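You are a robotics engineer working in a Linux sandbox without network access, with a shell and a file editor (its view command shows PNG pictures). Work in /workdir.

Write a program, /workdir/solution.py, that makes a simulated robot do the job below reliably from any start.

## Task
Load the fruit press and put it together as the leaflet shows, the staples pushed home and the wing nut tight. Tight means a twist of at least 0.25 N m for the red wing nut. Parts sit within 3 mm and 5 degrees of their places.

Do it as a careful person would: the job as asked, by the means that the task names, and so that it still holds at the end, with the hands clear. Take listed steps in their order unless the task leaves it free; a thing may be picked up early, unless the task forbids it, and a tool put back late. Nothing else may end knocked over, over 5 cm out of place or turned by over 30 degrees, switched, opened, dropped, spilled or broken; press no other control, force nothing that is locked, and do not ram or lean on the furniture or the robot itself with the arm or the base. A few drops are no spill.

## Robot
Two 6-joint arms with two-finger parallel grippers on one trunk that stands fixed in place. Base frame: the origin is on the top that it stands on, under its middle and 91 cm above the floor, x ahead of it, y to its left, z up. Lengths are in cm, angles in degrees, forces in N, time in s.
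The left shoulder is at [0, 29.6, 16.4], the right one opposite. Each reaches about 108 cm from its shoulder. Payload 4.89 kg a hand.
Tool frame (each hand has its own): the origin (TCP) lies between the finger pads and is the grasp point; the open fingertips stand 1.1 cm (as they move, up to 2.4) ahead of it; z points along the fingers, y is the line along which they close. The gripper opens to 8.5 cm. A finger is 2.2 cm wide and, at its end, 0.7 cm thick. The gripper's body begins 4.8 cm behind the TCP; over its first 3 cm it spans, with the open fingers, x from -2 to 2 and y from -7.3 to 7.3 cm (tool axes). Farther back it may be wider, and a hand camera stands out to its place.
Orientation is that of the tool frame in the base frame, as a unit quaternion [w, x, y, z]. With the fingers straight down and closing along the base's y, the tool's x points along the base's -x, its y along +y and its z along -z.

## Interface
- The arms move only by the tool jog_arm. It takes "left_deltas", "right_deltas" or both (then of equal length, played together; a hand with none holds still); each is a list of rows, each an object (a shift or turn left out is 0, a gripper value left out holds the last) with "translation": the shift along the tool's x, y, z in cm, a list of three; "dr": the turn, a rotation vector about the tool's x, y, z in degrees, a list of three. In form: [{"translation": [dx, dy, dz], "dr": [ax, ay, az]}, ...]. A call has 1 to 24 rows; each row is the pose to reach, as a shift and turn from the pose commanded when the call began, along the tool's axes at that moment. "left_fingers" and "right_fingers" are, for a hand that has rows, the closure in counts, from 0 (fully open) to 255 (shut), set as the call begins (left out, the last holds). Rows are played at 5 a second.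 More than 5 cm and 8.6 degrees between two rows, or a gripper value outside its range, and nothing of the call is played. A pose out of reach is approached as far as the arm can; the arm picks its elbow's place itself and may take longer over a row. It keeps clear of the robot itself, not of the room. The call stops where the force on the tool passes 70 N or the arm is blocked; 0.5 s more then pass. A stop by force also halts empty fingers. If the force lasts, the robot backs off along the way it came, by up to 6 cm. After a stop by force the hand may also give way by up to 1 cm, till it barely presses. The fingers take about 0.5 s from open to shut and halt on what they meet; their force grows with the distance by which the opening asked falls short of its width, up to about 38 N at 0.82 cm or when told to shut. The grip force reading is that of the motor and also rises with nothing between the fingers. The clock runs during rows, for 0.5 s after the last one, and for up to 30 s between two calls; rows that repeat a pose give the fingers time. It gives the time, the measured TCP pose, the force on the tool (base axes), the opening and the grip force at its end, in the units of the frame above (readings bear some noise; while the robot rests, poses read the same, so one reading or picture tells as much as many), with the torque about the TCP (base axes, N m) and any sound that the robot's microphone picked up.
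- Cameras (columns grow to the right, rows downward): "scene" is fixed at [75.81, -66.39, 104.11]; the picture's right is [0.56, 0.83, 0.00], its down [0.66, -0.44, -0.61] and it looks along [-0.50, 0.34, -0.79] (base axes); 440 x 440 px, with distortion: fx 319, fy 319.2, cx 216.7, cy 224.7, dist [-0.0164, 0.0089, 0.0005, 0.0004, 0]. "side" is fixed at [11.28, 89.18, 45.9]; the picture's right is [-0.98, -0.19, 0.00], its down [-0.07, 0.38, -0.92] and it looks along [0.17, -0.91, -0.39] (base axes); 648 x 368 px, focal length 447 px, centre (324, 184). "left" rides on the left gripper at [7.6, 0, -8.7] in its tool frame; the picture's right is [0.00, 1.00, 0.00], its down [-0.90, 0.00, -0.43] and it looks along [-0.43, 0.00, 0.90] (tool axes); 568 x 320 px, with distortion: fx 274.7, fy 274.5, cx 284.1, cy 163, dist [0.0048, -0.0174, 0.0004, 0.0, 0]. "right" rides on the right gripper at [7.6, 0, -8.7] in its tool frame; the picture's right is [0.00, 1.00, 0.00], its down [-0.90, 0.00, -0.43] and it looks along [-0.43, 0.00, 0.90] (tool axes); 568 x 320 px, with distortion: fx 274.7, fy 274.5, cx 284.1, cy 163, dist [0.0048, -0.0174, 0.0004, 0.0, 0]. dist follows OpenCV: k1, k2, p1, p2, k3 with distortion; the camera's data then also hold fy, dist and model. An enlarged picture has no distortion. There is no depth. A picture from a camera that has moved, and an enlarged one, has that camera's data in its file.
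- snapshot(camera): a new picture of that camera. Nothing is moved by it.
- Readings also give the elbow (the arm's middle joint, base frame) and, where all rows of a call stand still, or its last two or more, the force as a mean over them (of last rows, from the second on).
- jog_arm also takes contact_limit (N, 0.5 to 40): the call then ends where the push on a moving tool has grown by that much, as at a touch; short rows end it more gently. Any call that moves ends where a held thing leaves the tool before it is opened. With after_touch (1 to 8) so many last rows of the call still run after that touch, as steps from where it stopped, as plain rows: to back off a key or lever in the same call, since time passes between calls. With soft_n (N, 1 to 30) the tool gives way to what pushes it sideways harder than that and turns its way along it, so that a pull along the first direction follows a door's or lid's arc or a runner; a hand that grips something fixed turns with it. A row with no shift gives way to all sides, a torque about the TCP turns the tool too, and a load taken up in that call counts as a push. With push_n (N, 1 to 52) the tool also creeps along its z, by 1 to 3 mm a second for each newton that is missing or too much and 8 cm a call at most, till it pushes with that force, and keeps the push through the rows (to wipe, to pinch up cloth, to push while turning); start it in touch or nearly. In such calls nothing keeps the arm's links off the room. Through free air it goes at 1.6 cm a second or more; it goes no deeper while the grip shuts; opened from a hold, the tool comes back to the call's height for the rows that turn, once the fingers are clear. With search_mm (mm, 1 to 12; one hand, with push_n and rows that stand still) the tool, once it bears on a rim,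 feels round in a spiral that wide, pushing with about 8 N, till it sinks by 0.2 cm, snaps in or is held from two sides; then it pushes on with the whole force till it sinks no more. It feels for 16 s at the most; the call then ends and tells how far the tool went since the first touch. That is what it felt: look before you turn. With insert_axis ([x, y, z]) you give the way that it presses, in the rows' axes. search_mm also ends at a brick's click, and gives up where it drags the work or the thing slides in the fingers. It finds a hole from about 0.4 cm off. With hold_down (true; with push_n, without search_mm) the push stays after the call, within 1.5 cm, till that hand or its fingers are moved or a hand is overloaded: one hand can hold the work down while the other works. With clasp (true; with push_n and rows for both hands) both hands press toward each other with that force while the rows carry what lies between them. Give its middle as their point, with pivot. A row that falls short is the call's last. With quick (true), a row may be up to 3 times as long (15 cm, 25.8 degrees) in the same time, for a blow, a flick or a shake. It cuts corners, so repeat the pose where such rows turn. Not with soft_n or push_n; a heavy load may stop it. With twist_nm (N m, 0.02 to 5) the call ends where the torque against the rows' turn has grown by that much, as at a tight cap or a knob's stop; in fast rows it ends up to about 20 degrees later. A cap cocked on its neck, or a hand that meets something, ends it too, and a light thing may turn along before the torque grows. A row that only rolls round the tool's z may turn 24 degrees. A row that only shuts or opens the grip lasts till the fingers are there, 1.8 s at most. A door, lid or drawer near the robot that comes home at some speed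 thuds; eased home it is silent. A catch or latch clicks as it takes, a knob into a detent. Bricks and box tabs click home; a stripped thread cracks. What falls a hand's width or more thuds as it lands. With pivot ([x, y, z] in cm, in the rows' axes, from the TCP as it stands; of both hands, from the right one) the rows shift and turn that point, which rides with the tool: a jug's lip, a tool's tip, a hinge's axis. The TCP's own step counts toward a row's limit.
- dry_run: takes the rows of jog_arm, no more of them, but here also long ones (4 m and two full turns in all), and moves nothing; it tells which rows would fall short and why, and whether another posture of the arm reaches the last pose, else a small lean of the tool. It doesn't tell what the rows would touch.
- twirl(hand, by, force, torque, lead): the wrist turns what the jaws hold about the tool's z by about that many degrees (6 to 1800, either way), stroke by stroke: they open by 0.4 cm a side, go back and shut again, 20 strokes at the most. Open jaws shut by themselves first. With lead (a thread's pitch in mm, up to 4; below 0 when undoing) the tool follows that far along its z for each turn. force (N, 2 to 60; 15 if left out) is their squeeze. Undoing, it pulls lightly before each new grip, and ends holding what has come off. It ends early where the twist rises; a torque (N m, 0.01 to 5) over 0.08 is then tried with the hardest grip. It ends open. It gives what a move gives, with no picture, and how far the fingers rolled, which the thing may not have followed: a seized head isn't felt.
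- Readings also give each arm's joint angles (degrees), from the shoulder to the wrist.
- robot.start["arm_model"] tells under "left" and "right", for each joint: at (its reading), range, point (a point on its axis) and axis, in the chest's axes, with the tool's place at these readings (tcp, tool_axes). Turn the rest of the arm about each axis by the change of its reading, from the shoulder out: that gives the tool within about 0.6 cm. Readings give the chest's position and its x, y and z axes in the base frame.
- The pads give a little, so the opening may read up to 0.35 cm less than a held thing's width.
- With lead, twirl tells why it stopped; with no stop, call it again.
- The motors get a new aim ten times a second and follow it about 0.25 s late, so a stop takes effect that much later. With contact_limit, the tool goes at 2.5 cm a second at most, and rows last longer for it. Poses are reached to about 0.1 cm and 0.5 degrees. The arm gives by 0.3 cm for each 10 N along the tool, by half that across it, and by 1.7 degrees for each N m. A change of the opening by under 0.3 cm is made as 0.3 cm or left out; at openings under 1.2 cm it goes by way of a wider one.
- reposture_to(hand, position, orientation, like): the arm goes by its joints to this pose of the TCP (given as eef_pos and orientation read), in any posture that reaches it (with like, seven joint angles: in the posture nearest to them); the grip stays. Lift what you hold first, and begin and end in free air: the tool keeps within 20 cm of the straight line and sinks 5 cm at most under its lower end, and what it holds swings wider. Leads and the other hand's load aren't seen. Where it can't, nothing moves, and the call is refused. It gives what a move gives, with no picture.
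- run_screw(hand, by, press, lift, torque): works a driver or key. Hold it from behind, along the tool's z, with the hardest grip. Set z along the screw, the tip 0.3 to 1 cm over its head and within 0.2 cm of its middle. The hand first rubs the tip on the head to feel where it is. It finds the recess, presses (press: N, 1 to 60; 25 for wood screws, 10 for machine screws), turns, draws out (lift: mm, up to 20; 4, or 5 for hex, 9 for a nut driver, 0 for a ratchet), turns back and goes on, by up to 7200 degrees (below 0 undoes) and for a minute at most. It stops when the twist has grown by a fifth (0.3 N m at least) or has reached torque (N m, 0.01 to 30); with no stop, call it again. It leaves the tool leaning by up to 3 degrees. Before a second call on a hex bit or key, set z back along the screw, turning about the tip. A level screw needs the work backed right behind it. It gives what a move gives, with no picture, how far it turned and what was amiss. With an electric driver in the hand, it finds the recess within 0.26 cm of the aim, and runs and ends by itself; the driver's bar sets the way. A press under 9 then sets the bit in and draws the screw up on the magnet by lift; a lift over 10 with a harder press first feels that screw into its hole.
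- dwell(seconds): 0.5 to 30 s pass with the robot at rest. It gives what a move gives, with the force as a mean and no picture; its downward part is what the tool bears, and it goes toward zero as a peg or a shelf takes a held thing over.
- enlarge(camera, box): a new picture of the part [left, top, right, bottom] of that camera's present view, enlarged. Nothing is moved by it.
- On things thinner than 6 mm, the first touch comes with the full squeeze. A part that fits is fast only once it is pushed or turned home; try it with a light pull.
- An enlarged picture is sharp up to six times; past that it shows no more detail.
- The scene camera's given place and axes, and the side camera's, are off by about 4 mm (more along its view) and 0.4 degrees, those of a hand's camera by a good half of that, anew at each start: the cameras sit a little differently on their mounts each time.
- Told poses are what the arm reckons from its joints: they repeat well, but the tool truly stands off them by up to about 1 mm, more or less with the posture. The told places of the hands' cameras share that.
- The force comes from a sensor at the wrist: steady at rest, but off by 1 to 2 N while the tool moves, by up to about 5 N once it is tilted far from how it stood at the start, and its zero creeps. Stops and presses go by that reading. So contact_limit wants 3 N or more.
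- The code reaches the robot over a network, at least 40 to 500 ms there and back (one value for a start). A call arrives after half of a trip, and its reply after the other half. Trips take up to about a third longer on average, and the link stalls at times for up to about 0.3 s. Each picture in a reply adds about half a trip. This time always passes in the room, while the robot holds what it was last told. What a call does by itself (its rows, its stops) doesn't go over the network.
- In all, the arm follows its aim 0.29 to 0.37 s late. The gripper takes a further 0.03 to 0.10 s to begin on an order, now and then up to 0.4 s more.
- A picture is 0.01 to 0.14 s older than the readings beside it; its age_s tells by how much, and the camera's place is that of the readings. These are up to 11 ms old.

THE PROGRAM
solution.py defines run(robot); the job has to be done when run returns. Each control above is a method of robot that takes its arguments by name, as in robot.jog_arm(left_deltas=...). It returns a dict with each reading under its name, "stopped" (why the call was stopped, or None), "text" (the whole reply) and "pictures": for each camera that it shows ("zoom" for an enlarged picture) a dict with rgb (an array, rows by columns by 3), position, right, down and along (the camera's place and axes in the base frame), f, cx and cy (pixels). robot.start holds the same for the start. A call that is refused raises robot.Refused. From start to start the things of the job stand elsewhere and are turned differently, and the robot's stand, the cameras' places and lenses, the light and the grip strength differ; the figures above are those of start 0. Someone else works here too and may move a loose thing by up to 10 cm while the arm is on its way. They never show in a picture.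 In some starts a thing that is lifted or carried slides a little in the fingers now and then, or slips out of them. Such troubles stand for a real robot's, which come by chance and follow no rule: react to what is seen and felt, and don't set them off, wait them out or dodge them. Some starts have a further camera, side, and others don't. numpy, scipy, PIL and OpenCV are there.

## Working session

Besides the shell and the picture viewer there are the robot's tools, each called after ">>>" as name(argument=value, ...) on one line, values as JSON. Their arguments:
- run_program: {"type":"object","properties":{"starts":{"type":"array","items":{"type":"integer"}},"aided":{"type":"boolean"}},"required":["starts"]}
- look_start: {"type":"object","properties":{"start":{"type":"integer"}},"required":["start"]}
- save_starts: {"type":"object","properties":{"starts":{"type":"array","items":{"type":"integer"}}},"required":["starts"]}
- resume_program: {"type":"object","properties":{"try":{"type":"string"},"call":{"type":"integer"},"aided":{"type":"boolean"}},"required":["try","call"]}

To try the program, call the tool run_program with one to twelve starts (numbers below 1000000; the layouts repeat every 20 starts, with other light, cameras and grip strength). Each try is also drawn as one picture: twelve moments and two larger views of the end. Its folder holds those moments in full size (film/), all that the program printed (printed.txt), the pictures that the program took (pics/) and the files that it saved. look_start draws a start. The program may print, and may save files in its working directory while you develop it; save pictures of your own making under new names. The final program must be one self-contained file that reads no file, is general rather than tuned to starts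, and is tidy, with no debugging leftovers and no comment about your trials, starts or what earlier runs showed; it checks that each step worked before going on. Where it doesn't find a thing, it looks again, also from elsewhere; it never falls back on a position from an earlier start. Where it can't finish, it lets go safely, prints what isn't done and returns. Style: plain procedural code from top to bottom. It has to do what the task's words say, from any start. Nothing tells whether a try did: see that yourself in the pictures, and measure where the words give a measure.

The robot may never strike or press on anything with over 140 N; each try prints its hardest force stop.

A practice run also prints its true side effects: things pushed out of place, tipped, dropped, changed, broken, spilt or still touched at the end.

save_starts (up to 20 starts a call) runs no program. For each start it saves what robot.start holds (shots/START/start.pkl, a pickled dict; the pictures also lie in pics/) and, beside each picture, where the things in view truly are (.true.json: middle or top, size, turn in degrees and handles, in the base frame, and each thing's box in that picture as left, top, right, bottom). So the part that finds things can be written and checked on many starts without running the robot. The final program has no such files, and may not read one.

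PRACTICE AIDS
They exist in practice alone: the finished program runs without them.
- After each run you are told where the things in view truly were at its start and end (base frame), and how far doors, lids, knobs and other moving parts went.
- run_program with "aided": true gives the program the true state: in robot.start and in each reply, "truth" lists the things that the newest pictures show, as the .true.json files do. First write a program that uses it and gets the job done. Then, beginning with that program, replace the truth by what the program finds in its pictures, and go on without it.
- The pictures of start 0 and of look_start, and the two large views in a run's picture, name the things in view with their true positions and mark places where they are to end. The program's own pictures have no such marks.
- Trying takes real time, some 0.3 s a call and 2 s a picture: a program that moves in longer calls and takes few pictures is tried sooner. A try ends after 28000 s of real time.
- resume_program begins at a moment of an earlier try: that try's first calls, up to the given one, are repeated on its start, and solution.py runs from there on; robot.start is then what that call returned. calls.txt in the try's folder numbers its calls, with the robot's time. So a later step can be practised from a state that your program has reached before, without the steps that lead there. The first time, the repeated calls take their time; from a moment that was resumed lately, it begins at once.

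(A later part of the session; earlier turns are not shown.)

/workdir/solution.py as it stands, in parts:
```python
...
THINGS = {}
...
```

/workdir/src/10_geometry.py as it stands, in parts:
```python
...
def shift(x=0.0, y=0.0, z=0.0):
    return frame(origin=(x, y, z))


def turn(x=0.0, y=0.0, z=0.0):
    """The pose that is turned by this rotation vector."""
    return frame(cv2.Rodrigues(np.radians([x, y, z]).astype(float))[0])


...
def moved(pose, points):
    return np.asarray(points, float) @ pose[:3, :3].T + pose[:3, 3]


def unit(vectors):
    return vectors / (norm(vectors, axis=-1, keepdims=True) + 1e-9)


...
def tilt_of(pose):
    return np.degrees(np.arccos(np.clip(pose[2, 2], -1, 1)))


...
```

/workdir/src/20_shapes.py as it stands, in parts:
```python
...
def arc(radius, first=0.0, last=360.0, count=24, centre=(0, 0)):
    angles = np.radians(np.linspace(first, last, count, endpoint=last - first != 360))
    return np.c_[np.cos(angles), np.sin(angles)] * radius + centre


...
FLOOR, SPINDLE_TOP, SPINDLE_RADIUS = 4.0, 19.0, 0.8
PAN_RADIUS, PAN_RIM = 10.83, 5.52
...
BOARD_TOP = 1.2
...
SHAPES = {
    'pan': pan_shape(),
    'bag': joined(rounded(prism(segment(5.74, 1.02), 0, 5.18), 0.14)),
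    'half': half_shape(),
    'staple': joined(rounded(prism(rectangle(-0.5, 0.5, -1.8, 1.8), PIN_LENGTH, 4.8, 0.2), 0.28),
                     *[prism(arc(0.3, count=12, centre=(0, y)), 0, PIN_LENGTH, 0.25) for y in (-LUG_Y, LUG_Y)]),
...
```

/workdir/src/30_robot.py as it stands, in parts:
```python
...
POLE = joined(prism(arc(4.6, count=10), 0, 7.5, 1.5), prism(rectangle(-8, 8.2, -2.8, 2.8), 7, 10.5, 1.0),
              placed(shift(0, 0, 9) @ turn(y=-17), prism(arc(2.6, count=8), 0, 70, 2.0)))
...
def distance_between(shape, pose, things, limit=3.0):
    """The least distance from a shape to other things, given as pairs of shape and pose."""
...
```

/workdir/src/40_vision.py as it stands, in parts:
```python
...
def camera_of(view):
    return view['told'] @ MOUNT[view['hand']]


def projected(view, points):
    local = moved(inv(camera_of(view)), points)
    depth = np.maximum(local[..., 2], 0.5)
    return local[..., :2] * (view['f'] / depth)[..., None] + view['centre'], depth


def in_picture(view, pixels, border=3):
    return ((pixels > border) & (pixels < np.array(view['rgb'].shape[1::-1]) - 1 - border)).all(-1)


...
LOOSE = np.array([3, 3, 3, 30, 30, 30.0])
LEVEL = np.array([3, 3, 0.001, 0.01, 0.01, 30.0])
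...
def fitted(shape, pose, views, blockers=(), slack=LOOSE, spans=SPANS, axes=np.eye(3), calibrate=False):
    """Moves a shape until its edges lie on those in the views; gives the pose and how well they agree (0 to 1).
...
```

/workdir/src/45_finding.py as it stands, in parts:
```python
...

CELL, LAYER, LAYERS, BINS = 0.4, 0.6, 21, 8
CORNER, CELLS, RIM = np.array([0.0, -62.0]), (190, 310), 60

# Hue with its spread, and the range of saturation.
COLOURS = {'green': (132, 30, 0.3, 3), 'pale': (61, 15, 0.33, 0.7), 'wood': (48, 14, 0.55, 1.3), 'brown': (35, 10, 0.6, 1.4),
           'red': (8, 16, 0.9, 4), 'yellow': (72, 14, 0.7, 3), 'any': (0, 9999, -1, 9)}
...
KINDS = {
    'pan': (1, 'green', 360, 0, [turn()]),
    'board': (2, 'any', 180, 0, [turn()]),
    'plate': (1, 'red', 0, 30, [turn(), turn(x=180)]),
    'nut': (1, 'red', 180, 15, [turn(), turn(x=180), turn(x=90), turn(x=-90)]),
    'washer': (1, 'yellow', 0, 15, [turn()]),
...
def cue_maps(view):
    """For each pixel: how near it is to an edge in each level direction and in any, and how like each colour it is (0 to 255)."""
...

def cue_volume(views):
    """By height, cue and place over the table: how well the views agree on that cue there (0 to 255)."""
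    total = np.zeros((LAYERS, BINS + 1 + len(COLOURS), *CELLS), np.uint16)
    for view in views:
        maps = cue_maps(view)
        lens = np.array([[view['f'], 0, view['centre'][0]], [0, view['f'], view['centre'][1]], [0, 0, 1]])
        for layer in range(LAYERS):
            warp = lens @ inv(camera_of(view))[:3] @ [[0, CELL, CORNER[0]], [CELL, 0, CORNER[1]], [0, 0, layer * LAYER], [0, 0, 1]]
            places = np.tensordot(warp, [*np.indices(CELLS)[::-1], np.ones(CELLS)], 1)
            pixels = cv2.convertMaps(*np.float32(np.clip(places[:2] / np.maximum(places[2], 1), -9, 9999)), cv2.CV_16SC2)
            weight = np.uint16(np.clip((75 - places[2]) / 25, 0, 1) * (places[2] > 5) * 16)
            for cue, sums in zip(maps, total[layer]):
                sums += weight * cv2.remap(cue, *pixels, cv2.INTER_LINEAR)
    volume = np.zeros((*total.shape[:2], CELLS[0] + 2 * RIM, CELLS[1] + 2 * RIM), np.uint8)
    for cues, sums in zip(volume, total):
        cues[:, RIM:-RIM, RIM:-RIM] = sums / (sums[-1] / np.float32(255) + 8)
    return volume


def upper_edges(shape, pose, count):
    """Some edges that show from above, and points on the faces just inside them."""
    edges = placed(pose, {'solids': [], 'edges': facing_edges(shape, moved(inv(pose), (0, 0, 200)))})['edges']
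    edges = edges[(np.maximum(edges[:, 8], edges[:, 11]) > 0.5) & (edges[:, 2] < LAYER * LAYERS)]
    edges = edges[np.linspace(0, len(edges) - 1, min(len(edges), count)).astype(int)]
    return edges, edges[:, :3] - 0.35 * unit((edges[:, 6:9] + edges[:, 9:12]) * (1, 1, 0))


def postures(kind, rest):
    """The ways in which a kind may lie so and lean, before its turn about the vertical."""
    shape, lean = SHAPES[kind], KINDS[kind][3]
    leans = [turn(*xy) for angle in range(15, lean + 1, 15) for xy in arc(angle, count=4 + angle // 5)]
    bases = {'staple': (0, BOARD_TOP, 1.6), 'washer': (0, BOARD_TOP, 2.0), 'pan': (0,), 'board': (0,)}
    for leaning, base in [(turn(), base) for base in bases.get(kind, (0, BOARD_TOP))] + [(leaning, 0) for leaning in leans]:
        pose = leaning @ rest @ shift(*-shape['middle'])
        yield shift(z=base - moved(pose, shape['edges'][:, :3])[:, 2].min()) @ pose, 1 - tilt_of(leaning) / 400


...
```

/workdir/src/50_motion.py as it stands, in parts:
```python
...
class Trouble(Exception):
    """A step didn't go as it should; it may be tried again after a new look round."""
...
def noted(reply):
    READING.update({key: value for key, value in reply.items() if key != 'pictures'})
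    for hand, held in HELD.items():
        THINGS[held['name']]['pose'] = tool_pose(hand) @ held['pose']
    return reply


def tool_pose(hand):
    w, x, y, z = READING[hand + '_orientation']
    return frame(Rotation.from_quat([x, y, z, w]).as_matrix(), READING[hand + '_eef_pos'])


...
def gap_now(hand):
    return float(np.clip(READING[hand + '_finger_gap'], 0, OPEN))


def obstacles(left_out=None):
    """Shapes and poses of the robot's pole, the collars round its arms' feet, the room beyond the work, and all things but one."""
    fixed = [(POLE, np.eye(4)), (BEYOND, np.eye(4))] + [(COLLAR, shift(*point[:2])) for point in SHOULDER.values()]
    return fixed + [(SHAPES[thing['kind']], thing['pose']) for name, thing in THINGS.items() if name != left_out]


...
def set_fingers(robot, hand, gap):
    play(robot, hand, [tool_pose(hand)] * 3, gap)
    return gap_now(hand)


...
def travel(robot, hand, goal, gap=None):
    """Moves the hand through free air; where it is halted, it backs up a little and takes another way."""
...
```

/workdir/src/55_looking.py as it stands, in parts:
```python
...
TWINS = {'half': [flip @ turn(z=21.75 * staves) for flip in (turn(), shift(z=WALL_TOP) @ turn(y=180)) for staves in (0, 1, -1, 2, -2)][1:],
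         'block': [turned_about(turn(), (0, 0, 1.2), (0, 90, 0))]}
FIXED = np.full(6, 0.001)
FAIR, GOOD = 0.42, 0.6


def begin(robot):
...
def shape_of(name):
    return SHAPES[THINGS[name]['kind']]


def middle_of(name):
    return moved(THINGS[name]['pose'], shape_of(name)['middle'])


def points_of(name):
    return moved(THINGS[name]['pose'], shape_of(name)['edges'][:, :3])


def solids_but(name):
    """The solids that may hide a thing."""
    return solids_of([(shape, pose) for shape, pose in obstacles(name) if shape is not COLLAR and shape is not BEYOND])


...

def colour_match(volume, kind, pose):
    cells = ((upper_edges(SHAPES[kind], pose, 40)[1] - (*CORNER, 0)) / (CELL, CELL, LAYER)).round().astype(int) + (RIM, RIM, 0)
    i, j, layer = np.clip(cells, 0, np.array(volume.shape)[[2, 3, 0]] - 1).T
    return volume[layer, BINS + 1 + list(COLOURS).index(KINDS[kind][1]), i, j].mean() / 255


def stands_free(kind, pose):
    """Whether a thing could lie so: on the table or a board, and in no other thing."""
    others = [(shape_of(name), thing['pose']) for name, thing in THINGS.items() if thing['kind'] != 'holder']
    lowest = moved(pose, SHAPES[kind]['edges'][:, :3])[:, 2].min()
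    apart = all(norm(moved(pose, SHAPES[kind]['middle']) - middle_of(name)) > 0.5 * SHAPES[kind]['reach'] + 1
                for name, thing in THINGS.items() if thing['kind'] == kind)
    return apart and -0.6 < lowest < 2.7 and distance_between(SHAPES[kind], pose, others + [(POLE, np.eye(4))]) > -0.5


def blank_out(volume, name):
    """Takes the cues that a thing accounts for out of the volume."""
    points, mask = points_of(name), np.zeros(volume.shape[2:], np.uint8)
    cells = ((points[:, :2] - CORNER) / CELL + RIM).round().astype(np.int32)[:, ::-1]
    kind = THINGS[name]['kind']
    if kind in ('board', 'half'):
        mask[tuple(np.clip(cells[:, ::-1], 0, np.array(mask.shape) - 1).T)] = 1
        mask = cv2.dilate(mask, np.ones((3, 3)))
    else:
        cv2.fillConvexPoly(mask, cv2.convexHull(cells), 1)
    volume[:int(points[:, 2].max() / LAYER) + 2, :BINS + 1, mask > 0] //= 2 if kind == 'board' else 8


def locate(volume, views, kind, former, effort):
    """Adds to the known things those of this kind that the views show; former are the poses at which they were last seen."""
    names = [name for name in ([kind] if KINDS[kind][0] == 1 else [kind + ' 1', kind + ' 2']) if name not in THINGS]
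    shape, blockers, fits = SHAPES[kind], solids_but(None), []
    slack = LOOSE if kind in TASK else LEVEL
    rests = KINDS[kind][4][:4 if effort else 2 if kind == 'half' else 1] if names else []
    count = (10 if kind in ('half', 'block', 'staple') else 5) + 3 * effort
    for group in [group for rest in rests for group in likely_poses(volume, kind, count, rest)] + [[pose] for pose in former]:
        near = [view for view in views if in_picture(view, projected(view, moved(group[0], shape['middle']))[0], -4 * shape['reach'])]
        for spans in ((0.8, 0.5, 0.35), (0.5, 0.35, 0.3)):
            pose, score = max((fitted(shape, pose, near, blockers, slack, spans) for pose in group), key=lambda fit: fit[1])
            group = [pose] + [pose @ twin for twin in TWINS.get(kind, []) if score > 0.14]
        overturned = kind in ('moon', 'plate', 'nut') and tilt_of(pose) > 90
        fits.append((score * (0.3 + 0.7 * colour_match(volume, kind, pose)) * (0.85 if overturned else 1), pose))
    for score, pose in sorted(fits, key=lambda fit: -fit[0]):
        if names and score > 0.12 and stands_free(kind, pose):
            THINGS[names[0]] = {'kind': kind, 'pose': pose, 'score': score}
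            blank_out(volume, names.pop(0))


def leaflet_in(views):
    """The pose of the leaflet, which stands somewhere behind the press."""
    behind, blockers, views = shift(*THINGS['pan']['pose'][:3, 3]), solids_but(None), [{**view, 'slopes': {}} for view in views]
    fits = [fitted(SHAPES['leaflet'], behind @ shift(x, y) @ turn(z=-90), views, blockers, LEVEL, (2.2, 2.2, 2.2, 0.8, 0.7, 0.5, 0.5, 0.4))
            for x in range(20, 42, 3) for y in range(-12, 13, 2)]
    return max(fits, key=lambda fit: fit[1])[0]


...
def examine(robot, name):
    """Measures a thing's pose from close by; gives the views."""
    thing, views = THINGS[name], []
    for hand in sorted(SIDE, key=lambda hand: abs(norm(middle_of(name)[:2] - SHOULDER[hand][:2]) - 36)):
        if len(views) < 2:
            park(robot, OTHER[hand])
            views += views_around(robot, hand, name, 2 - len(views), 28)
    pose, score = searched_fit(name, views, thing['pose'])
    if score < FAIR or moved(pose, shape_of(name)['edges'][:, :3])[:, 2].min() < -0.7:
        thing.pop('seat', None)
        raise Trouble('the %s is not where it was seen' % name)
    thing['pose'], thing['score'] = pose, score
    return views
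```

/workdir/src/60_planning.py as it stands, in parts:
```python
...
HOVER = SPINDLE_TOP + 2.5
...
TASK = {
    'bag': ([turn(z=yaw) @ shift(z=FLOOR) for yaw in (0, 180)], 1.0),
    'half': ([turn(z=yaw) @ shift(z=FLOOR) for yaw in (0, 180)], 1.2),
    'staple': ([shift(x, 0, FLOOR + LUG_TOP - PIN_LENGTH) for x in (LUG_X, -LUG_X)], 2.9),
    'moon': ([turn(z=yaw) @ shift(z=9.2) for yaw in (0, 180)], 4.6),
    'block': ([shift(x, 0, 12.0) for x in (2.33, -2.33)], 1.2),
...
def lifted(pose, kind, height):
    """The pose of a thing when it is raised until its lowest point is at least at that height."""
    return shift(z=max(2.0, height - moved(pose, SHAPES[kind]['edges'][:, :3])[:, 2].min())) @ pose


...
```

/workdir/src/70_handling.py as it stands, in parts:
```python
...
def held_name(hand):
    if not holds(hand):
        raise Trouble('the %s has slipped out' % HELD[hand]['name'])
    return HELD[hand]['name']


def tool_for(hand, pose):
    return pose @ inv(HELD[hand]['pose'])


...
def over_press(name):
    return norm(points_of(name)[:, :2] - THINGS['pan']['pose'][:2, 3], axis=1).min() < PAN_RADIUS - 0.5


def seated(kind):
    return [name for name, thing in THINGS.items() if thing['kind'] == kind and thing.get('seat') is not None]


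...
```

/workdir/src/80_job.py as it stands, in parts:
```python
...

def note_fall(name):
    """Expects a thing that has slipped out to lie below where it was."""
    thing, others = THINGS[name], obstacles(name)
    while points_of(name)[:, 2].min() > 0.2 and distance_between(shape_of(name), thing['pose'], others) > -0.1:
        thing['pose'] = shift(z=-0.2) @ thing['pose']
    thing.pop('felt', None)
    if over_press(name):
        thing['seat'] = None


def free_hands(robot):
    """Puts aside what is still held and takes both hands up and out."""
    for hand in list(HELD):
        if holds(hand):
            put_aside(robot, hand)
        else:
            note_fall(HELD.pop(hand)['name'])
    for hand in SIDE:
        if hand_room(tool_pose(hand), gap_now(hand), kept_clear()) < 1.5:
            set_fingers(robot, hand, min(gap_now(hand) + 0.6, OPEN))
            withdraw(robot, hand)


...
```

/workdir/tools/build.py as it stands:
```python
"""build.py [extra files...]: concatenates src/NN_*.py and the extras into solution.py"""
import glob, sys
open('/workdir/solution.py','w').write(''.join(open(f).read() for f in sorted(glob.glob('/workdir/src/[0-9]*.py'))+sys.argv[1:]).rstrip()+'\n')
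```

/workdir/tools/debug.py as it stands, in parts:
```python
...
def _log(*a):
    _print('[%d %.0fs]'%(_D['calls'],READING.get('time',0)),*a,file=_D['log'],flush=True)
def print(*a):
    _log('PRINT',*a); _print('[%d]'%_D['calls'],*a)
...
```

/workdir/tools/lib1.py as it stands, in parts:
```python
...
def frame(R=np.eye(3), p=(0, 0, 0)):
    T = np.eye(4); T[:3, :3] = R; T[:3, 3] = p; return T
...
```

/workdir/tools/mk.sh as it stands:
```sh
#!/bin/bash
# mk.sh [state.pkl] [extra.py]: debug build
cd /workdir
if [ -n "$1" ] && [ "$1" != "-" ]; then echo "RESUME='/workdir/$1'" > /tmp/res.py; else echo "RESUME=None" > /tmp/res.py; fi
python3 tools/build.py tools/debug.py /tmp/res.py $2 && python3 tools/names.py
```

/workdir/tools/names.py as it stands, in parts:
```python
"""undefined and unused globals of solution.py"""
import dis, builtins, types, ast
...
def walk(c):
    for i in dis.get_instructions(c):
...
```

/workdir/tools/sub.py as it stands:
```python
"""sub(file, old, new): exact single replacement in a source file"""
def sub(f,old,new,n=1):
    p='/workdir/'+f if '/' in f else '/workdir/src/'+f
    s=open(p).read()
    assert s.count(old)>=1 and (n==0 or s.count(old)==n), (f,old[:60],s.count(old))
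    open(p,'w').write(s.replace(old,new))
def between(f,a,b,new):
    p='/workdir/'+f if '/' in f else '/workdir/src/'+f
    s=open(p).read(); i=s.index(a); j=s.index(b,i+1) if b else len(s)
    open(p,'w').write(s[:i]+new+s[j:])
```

```bash
cd /workdir; cat > /tmp/e.py <<'E'
exec(open('/workdir/tools/sub.py').read())
sub('45_finding.py',"""CELL, LAYER, LAYERS, BINS = 0.4, 0.6, 21, 8
CORNER, CELLS, RIM = np.array([0.0, -62.0]), (190, 310), 60
""","""CELL, BINS, RIM = np.array([0.4, 0.4, 0.6]), 8, 60
""")
between('45_finding.py','def cue_volume','def upper_edges','''def cue_volume(views, corner=(0, -62, 0), size=(76, 124, 12.6)):
    """By height, cue and place in a box, over the table unless given: how well the views agree on that cue there (0 to 255)."""
    *cells, layers = (size / CELL).round().astype(int)
    total = np.zeros((layers, BINS + 1 + len(COLOURS), *cells), np.uint16)
    for view in views:
        maps = cue_maps(view)
        lens = np.array([[view['f'], 0, view['centre'][0]], [0, view['f'], view['centre'][1]], [0, 0, 1]])
        for layer in range(layers):
            warp = (lens @ inv(camera_of(view))[:3] @ frame(np.diag(CELL), corner) @ shift(z=layer))[:, [1, 0, 3]]
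            places = np.tensordot(warp, [*np.indices(cells)[::-1], np.ones(cells)], 1)
            pixels = cv2.convertMaps(*np.float32(np.clip(places[:2] / np.maximum(places[2], 1), -9, 9999)), cv2.CV_16SC2)
            weight = np.uint16(np.clip((75 - places[2]) / 25, 0, 1) * (places[2] > 5) * 16)
            for cue, sums in zip(maps, total[layer]):
                sums += weight * cv2.remap(cue, *pixels, cv2.INTER_LINEAR)
    cues = np.zeros((*total.shape[:2], cells[0] + 2 * RIM, cells[1] + 2 * RIM), np.uint8)
    for layer, sums in zip(cues, total):
        layer[:, RIM:-RIM, RIM:-RIM] = sums / (sums[-1] / np.float32(255) + 8)
    return {'cues': cues, 'corner': np.array(corner, float), 'cells': tuple(cells)}


def cells_of(volume, points):
    """The row, column and layer of the volume in which each point lies."""
    cells = ((points - volume['corner']) / CELL).round().astype(int) + (RIM, RIM, 0)
    return np.clip(cells, 0, np.array(volume['cues'].shape)[[2, 3, 0]] - 1)


def colour_cue(kind):
    return BINS + 1 + list(COLOURS).index(KINDS[kind][1])


''')
sub('45_finding.py',"(edges[:, 2] < LAYER * LAYERS)]","(edges[:, 2] < edges[:, 2].min() + 9)]")
between('45_finding.py','def postures',None,'''def postures(kind, rest, floors=()):
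    """The ways in which a kind may lie so and lean, before its turn about the vertical: on the table, or else at these heights."""
    shape, lean = SHAPES[kind], 45 if len(floors) else KINDS[kind][3]
    leans = [turn(*xy) for angle in range(15, lean + 1, 15) for xy in arc(angle, count=4 + angle // 5)]
    bases = {'staple': (0, BOARD_TOP, 1.6), 'washer': (0, BOARD_TOP, 2.0), 'pan': (0,), 'board': (0,)}.get(kind, (0, BOARD_TOP))
    for leaning, base in [(turn(), base) for base in floors or bases] + [(leaning, base) for leaning in leans for base in floors or [0]]:
        pose = leaning @ rest @ shift(*-shape['middle'])
        yield shift(z=base - moved(pose, shape['edges'][:, :3])[:, 2].min()) @ pose, 1 - tilt_of(leaning) / 400


def summed(volume, points, cues):
    """For each place of the volume, the mean of the cues at these points around it."""
    (rows, columns), total = volume['cells'], np.zeros(volume['cells'], np.uint16)
    for (i, j, layer), cue in zip(cells_of(volume, points + volume['corner'] * (1, 1, 0)), np.broadcast_to(cues, len(points))):
        total += volume['cues'][layer, cue, i:i + rows, j:j + columns]
    return total.astype(np.float32) / np.float32(255 * len(points))


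def likely_poses(volume, kind, count, rest, floors=()):
    """The poses at which a kind agrees best with the volume: a few for each of the best places."""
    shape, poses, maps = SHAPES[kind], [], []
    for posture, odds in postures(kind, rest, floors):
        edges, inside = upper_edges(shape, posture, int(30 + 4 * shape['reach']))
        best, best_yaw = np.zeros((2, *volume['cells']), np.float32)
        for yaw in np.arange(0, KINDS[kind][2] or 1, 9 if shape['reach'] < 12 else 3):
            bins = ((np.degrees(np.arctan2(edges[:, 3], -edges[:, 4])) + yaw) * BINS / 180).round().astype(int) % BINS
            score = summed(volume, moved(turn(z=yaw), edges[:, :3]), np.where(np.abs(edges[:, 5]) < 0.6, bins, BINS))
            score *= 0.25 + summed(volume, moved(turn(z=yaw), inside[::3]), colour_cue(kind))
            np.copyto(best_yaw, yaw, where=score > best)
            np.maximum(best, score, out=best)
        poses.append((posture, best_yaw))
        maps.append(best * odds)
    maps, found = np.array(maps), []
    overall = maps.max(0)
    for _ in range(count):
        i, j = np.unravel_index(overall.argmax(), overall.shape)
        first = np.maximum((i - 5, j - 5), 0)
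        around, group = maps[:, first[0]:i + 6, first[1]:j + 6], []
        for number in np.argsort(-around.max((1, 2)))[:3 + len(floors)]:
            cell = first + np.unravel_index(around[number].argmax(), around.shape[1:])
            group.append(shift(*volume['corner'][:2] + cell * CELL[:2]) @ turn(z=poses[number][1][tuple(cell)]) @ poses[number][0])
        found.append(group)
        overall[max(i - 7, 0):i + 8, max(j - 7, 0):j + 8] = 0
    return found
''')
between('55_looking.py','def colour_match','def leaflet_in','''def colour_match(volume, kind, pose):
    i, j, layer = cells_of(volume, upper_edges(SHAPES[kind], pose, 40)[1]).T
    return volume['cues'][layer, colour_cue(kind), i, j].mean() / 255


def stands_free(kind, pose):
    """Whether a thing could lie so: on the table or on another thing, and in none."""
    others = [(shape_of(name), thing['pose']) for name, thing in THINGS.items() if thing['kind'] != 'holder']
    lowest, gap = moved(pose, SHAPES[kind]['edges'][:, :3])[:, 2].min(), distance_between(SHAPES[kind], pose, others + [(POLE, np.eye(4))])
    apart = all(norm((moved(pose, SHAPES[kind]['middle']) - middle_of(name)) * (1, 1, 2)) > 0.5 * SHAPES[kind]['reach'] + 1
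                for name, thing in THINGS.items() if thing['kind'] == kind)
    return apart and lowest > -0.6 and gap > -0.5 and (lowest < 2.7 or gap < 0.6)


def blank_out(volume, name):
    """Takes the cues that a thing accounts for out of the volume."""
    cells, kind, mask = cells_of(volume, points_of(name)), THINGS[name]['kind'], np.zeros(volume['cues'].shape[2:], np.uint8)
    if kind in ('board', 'half'):
        mask[cells[:, 0], cells[:, 1]] = 1
        mask = cv2.dilate(mask, np.ones((3, 3)))
    else:
        cv2.fillConvexPoly(mask, cv2.convexHull(np.int32(cells[:, 1::-1])), 1)
    volume['cues'][:cells[:, 2].max() + 2, :BINS + 1, mask > 0] //= 2 if kind == 'board' else 8


def press_volume(views):
    """The cue volume over the pan, without the edges of what is known there, and the heights at which a thing may lie there."""
    volume = cue_volume(views, THINGS['pan']['pose'][:3, 3] + (-13, -13, FLOOR), (26, 26, 19))
    parts = [points_of(name) for name, thing in THINGS.items() if 'seat' in thing]
    i, j, layer = cells_of(volume, np.vstack([points_of('pan'), *parts])).T
    volume['cues'][layer, :BINS + 1, i, j] //= 4
    return volume, list(np.arange(FLOOR, max([PAN_RIM] + [points[:, 2].max() for points in parts]) + 0.6, 1.2))


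def matches_in(volume, views, kind, groups):
    """For each group of starting poses, the best fit of a kind to the views, with its score."""
    shape, blockers, fits = SHAPES[kind], solids_but(None), []
    for group in groups:
        near = [view for view in views if in_picture(view, projected(view, moved(group[0], shape['middle']))[0], -4 * shape['reach'])]
        for spans in ((0.8, 0.5, 0.35), (0.5, 0.35, 0.3)):
            pose, score = max((fitted(shape, pose, near, blockers, LOOSE if kind in TASK else LEVEL, spans) for pose in group), key=lambda fit: fit[1])
            group = [pose] + [pose @ twin for twin in TWINS.get(kind, []) if score > 0.14]
        overturned = kind in ('moon', 'plate', 'nut') and tilt_of(pose) > 90
        fits.append((score * (0.3 + 0.7 * colour_match(volume, kind, pose)) * (0.85 if overturned else 1), pose))
    return fits


def locate(volume, views, kind, former, effort):
    """Adds to the known things those of this kind that the views show; former are how they were last known.

    With effort, it also looks for those that lie in unusual ways, and on the press for one that has fallen.
    """
    names = [name for name in ([kind] if KINDS[kind][0] == 1 else [kind + ' 1', kind + ' 2']) if name not in THINGS]
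    rests = KINDS[kind][4][:4 if effort else 2 if kind == 'half' else 1] if names else []
    count = (10 if kind in ('half', 'block', 'staple') else 5) + 3 * effort
    groups = [group for rest in rests for group in likely_poses(volume, kind, count, rest)]
    fits = matches_in(volume, views, kind, groups + [[thing['pose']] for thing in former])
    if kind in FALLEN and sum(score > 0.3 for score, _ in fits) < len(fits):
        above, floors = press_volume(views)
        fits += matches_in(above, views, kind, [group for rest in rests for group in likely_poses(above, kind, count, rest, floors)])
    for score, pose in sorted(fits, key=lambda fit: -fit[0]):
        if names and score > 0.12 and stands_free(kind, pose):
            THINGS[names[0]] = {'kind': kind, 'pose': pose, 'score': score}
            if over_press(names[0]) and middle_of(names[0])[2] > FLOOR:
                THINGS[names[0]]['seat'] = None
            blank_out(volume, names.pop(0))


''')
sub('55_looking.py',"""    if kind in FALLEN and sum(score > 0.3 for score, _ in fits) < len(fits):
""","""    if rests and kind in FALLEN:
""")
sub('55_looking.py',"""    \"\"\"Adds to the known things those of this kind that the views show; former are how they were last known.

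    With effort, it also looks for those that lie in unusual ways, and on the press for one that has fallen.
""","""    \"\"\"Adds to the known things those of this kind that the views show; former are the poses at which they were last seen.

    With effort, it also looks for those that lie in unusual ways; where one has fallen, also on the press.
""")
sub('55_looking.py',"groups + [[thing['pose']] for thing in former])","groups + [[pose] for pose in former])")
sub('55_looking.py',"FAIR, GOOD = 0.42, 0.6\n","FAIR, GOOD = 0.42, 0.6\nFALLEN = set()\n")
sub('55_looking.py',"""        thing.pop('seat', None)
        raise Trouble('the %s is not where""","""        if thing.pop('seat', 0) is None:
            FALLEN.add(thing['kind'])
        raise Trouble('the %s is not where""")
between('80_job.py','def note_fall','def free_hands','''def note_fall(name):
    """Expects a thing that has slipped out to lie below where it was, until it is seen again."""
    thing, others = THINGS[name], obstacles(name)
    while points_of(name)[:, 2].min() > 0.2 and distance_between(shape_of(name), thing['pose'], others) > -0.1:
        thing['pose'] = shift(z=-0.2) @ thing['pose']
    thing.pop('seat', None)
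    FALLEN.add(thing['kind'])


''')
E
python3 /tmp/e.py; cat > tools/x_drop.py <<'E'


# ---- practice only: lets parts fall near or over the press, to try the recovery
_bring=bring_to_seat
_DR={'done':set()}
def bring_to_seat(robot,hand,place):
    name=held_name(hand); kind=THINGS[name]['kind']
    if 'dice' not in _DR:
        _DR['dice']=np.random.default_rng(int(abs(THINGS['pan']['pose'][0,3])*1e6)); print('drops',DROPS(_DR))
    key=(kind,len(seated(kind)))
    if key in _DR['plan'] and key not in _DR['done']:
        _DR['done'].add(key)
        high=lifted(place,kind,HOVER); goal=tool_for(hand,THINGS['pan']['pose']@high)
        back=unit((tool_pose(hand)-goal)[:3,3]*(1,1,0))*_DR['dice'].uniform(0,9)
        travel(robot,hand,shift(*back)@goal)
        _log('DROP',name,back)
        set_fingers(robot,hand,gap_now(hand)+1.0); noted(robot.dwell(seconds=1.0)); set_fingers(robot,hand,0)
        raise Trouble('the held thing left the tool')
    return _bring(robot,hand,place)
def DROPS(D):
    keys=[(k,i) for k in TASK for i in range(len(TASK[k][0]))]
    D['plan']=[keys[i] for i in sorted(D['dice'].choice(len(keys),4,replace=False))]; return D['plan']
E
tools/mk.sh - tools/x_drop.py; time python3 tools/t_stock.py x 021_ | cut -c1-150
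```

```text
021_27 36s ba41 ha37 st39 mo47 bl44 pl50 wa52 nu49 le00 B[51, 46] 
021_35 36s ba46 ha35 st28 mo45 bl50 pl52 wa52 nu47 le00 B[49, 35] half 0.7/162(0.22)
021_36 37s ba31 ha37 st31 mo38 bl54 pl45 wa45 nu43 le00 B[48, 39] 
021_51 38s ba42 ha29 st29 mo35 bl40 pl40 wa48 nu41 le00 B[49, 44] 
021_57 35s ba48 ha38 st35 mo39 bl52 pl49 wa49 nu49 le00 B[49, 47] 
021_61 33s ba30 ha29 st18 mo32 bl34 pl54 wa53 nu48 le00 B[45, 40] 
021_68 34s ba42 ha30 st31 mo44 bl44 pl59 wa51 nu54 le00 B[51, 49] half 1.5/19(0.13)
021_90 36s ba42 ha36 st34 mo47 bl49 pl47 wa49 nu46 le00 B[51, 40] 
real	2m25.210s
user	4m39.723s
sys	0m1.267s
```

```bash
cd /workdir && ls && wc -l src/* && ls runs | tail -30 && cat tools/mk.sh && cat tools/x_drop.py
```

```text
__pycache__
log.txt
pics
runs
shots
solution.py
src
start0
tools
v
    56 src/10_geometry.py
   170 src/20_shapes.py
   126 src/30_robot.py
   166 src/40_vision.py
   133 src/45_finding.py
   245 src/50_motion.py
   324 src/55_looking.py
   311 src/60_planning.py
   362 src/70_handling.py
   210 src/80_job.py
  2103 total
013_start59
014_start46
015_start41
016_start34
016_start38
016_start40
016_start44
016_start45
016_start46
016_start59
016_start70
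017_start44
018_start44
019_start44
020_start28
020_start33
020_start40
020_start42
020_start43
020_start44
020_start52
020_start70
021_start27
021_start35
021_start36
021_start51
021_start57
021_start61
021_start68
021_start90
#!/bin/bash
# mk.sh [state.pkl] [extra.py]: debug build
cd /workdir
if [ -n "$1" ] && [ "$1" != "-" ]; then echo "RESUME='/workdir/$1'" > /tmp/res.py; else echo "RESUME=None" > /tmp/res.py; fi
python3 tools/build.py tools/debug.py /tmp/res.py $2 && python3 tools/names.py


# ---- practice only: lets parts fall near or over the press, to try the recovery
_bring=bring_to_seat
_DR={'done':set()}
def bring_to_seat(robot,hand,place):
    name=held_name(hand); kind=THINGS[name]['kind']
    if 'dice' not in _DR:
        _DR['dice']=np.random.default_rng(int(abs(THINGS['pan']['pose'][0,3])*1e6)); print('drops',DROPS(_DR))
    key=(kind,len(seated(kind)))
    if key in _DR['plan'] and key not in _DR['done']:
        _DR['done'].add(key)
        high=lifted(place,kind,HOVER); goal=tool_for(hand,THINGS['pan']['pose']@high)
        back=unit((tool_pose(hand)-goal)[:3,3]*(1,1,0))*_DR['dice'].uniform(0,9)
        travel(robot,hand,shift(*back)@goal)
        _log('DROP',name,back)
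        set_fingers(robot,hand,gap_now(hand)+1.0); noted(robot.dwell(seconds=1.0)); set_fingers(robot,hand,0)
        raise Trouble('the held thing left the tool')
    return _bring(robot,hand,place)
def DROPS(D):
    keys=[(k,i) for k in TASK for i in range(len(TASK[k][0]))]
    D['plan']=[keys[i] for i in sorted(D['dice'].choice(len(keys),4,replace=False))]; return D['plan']
```

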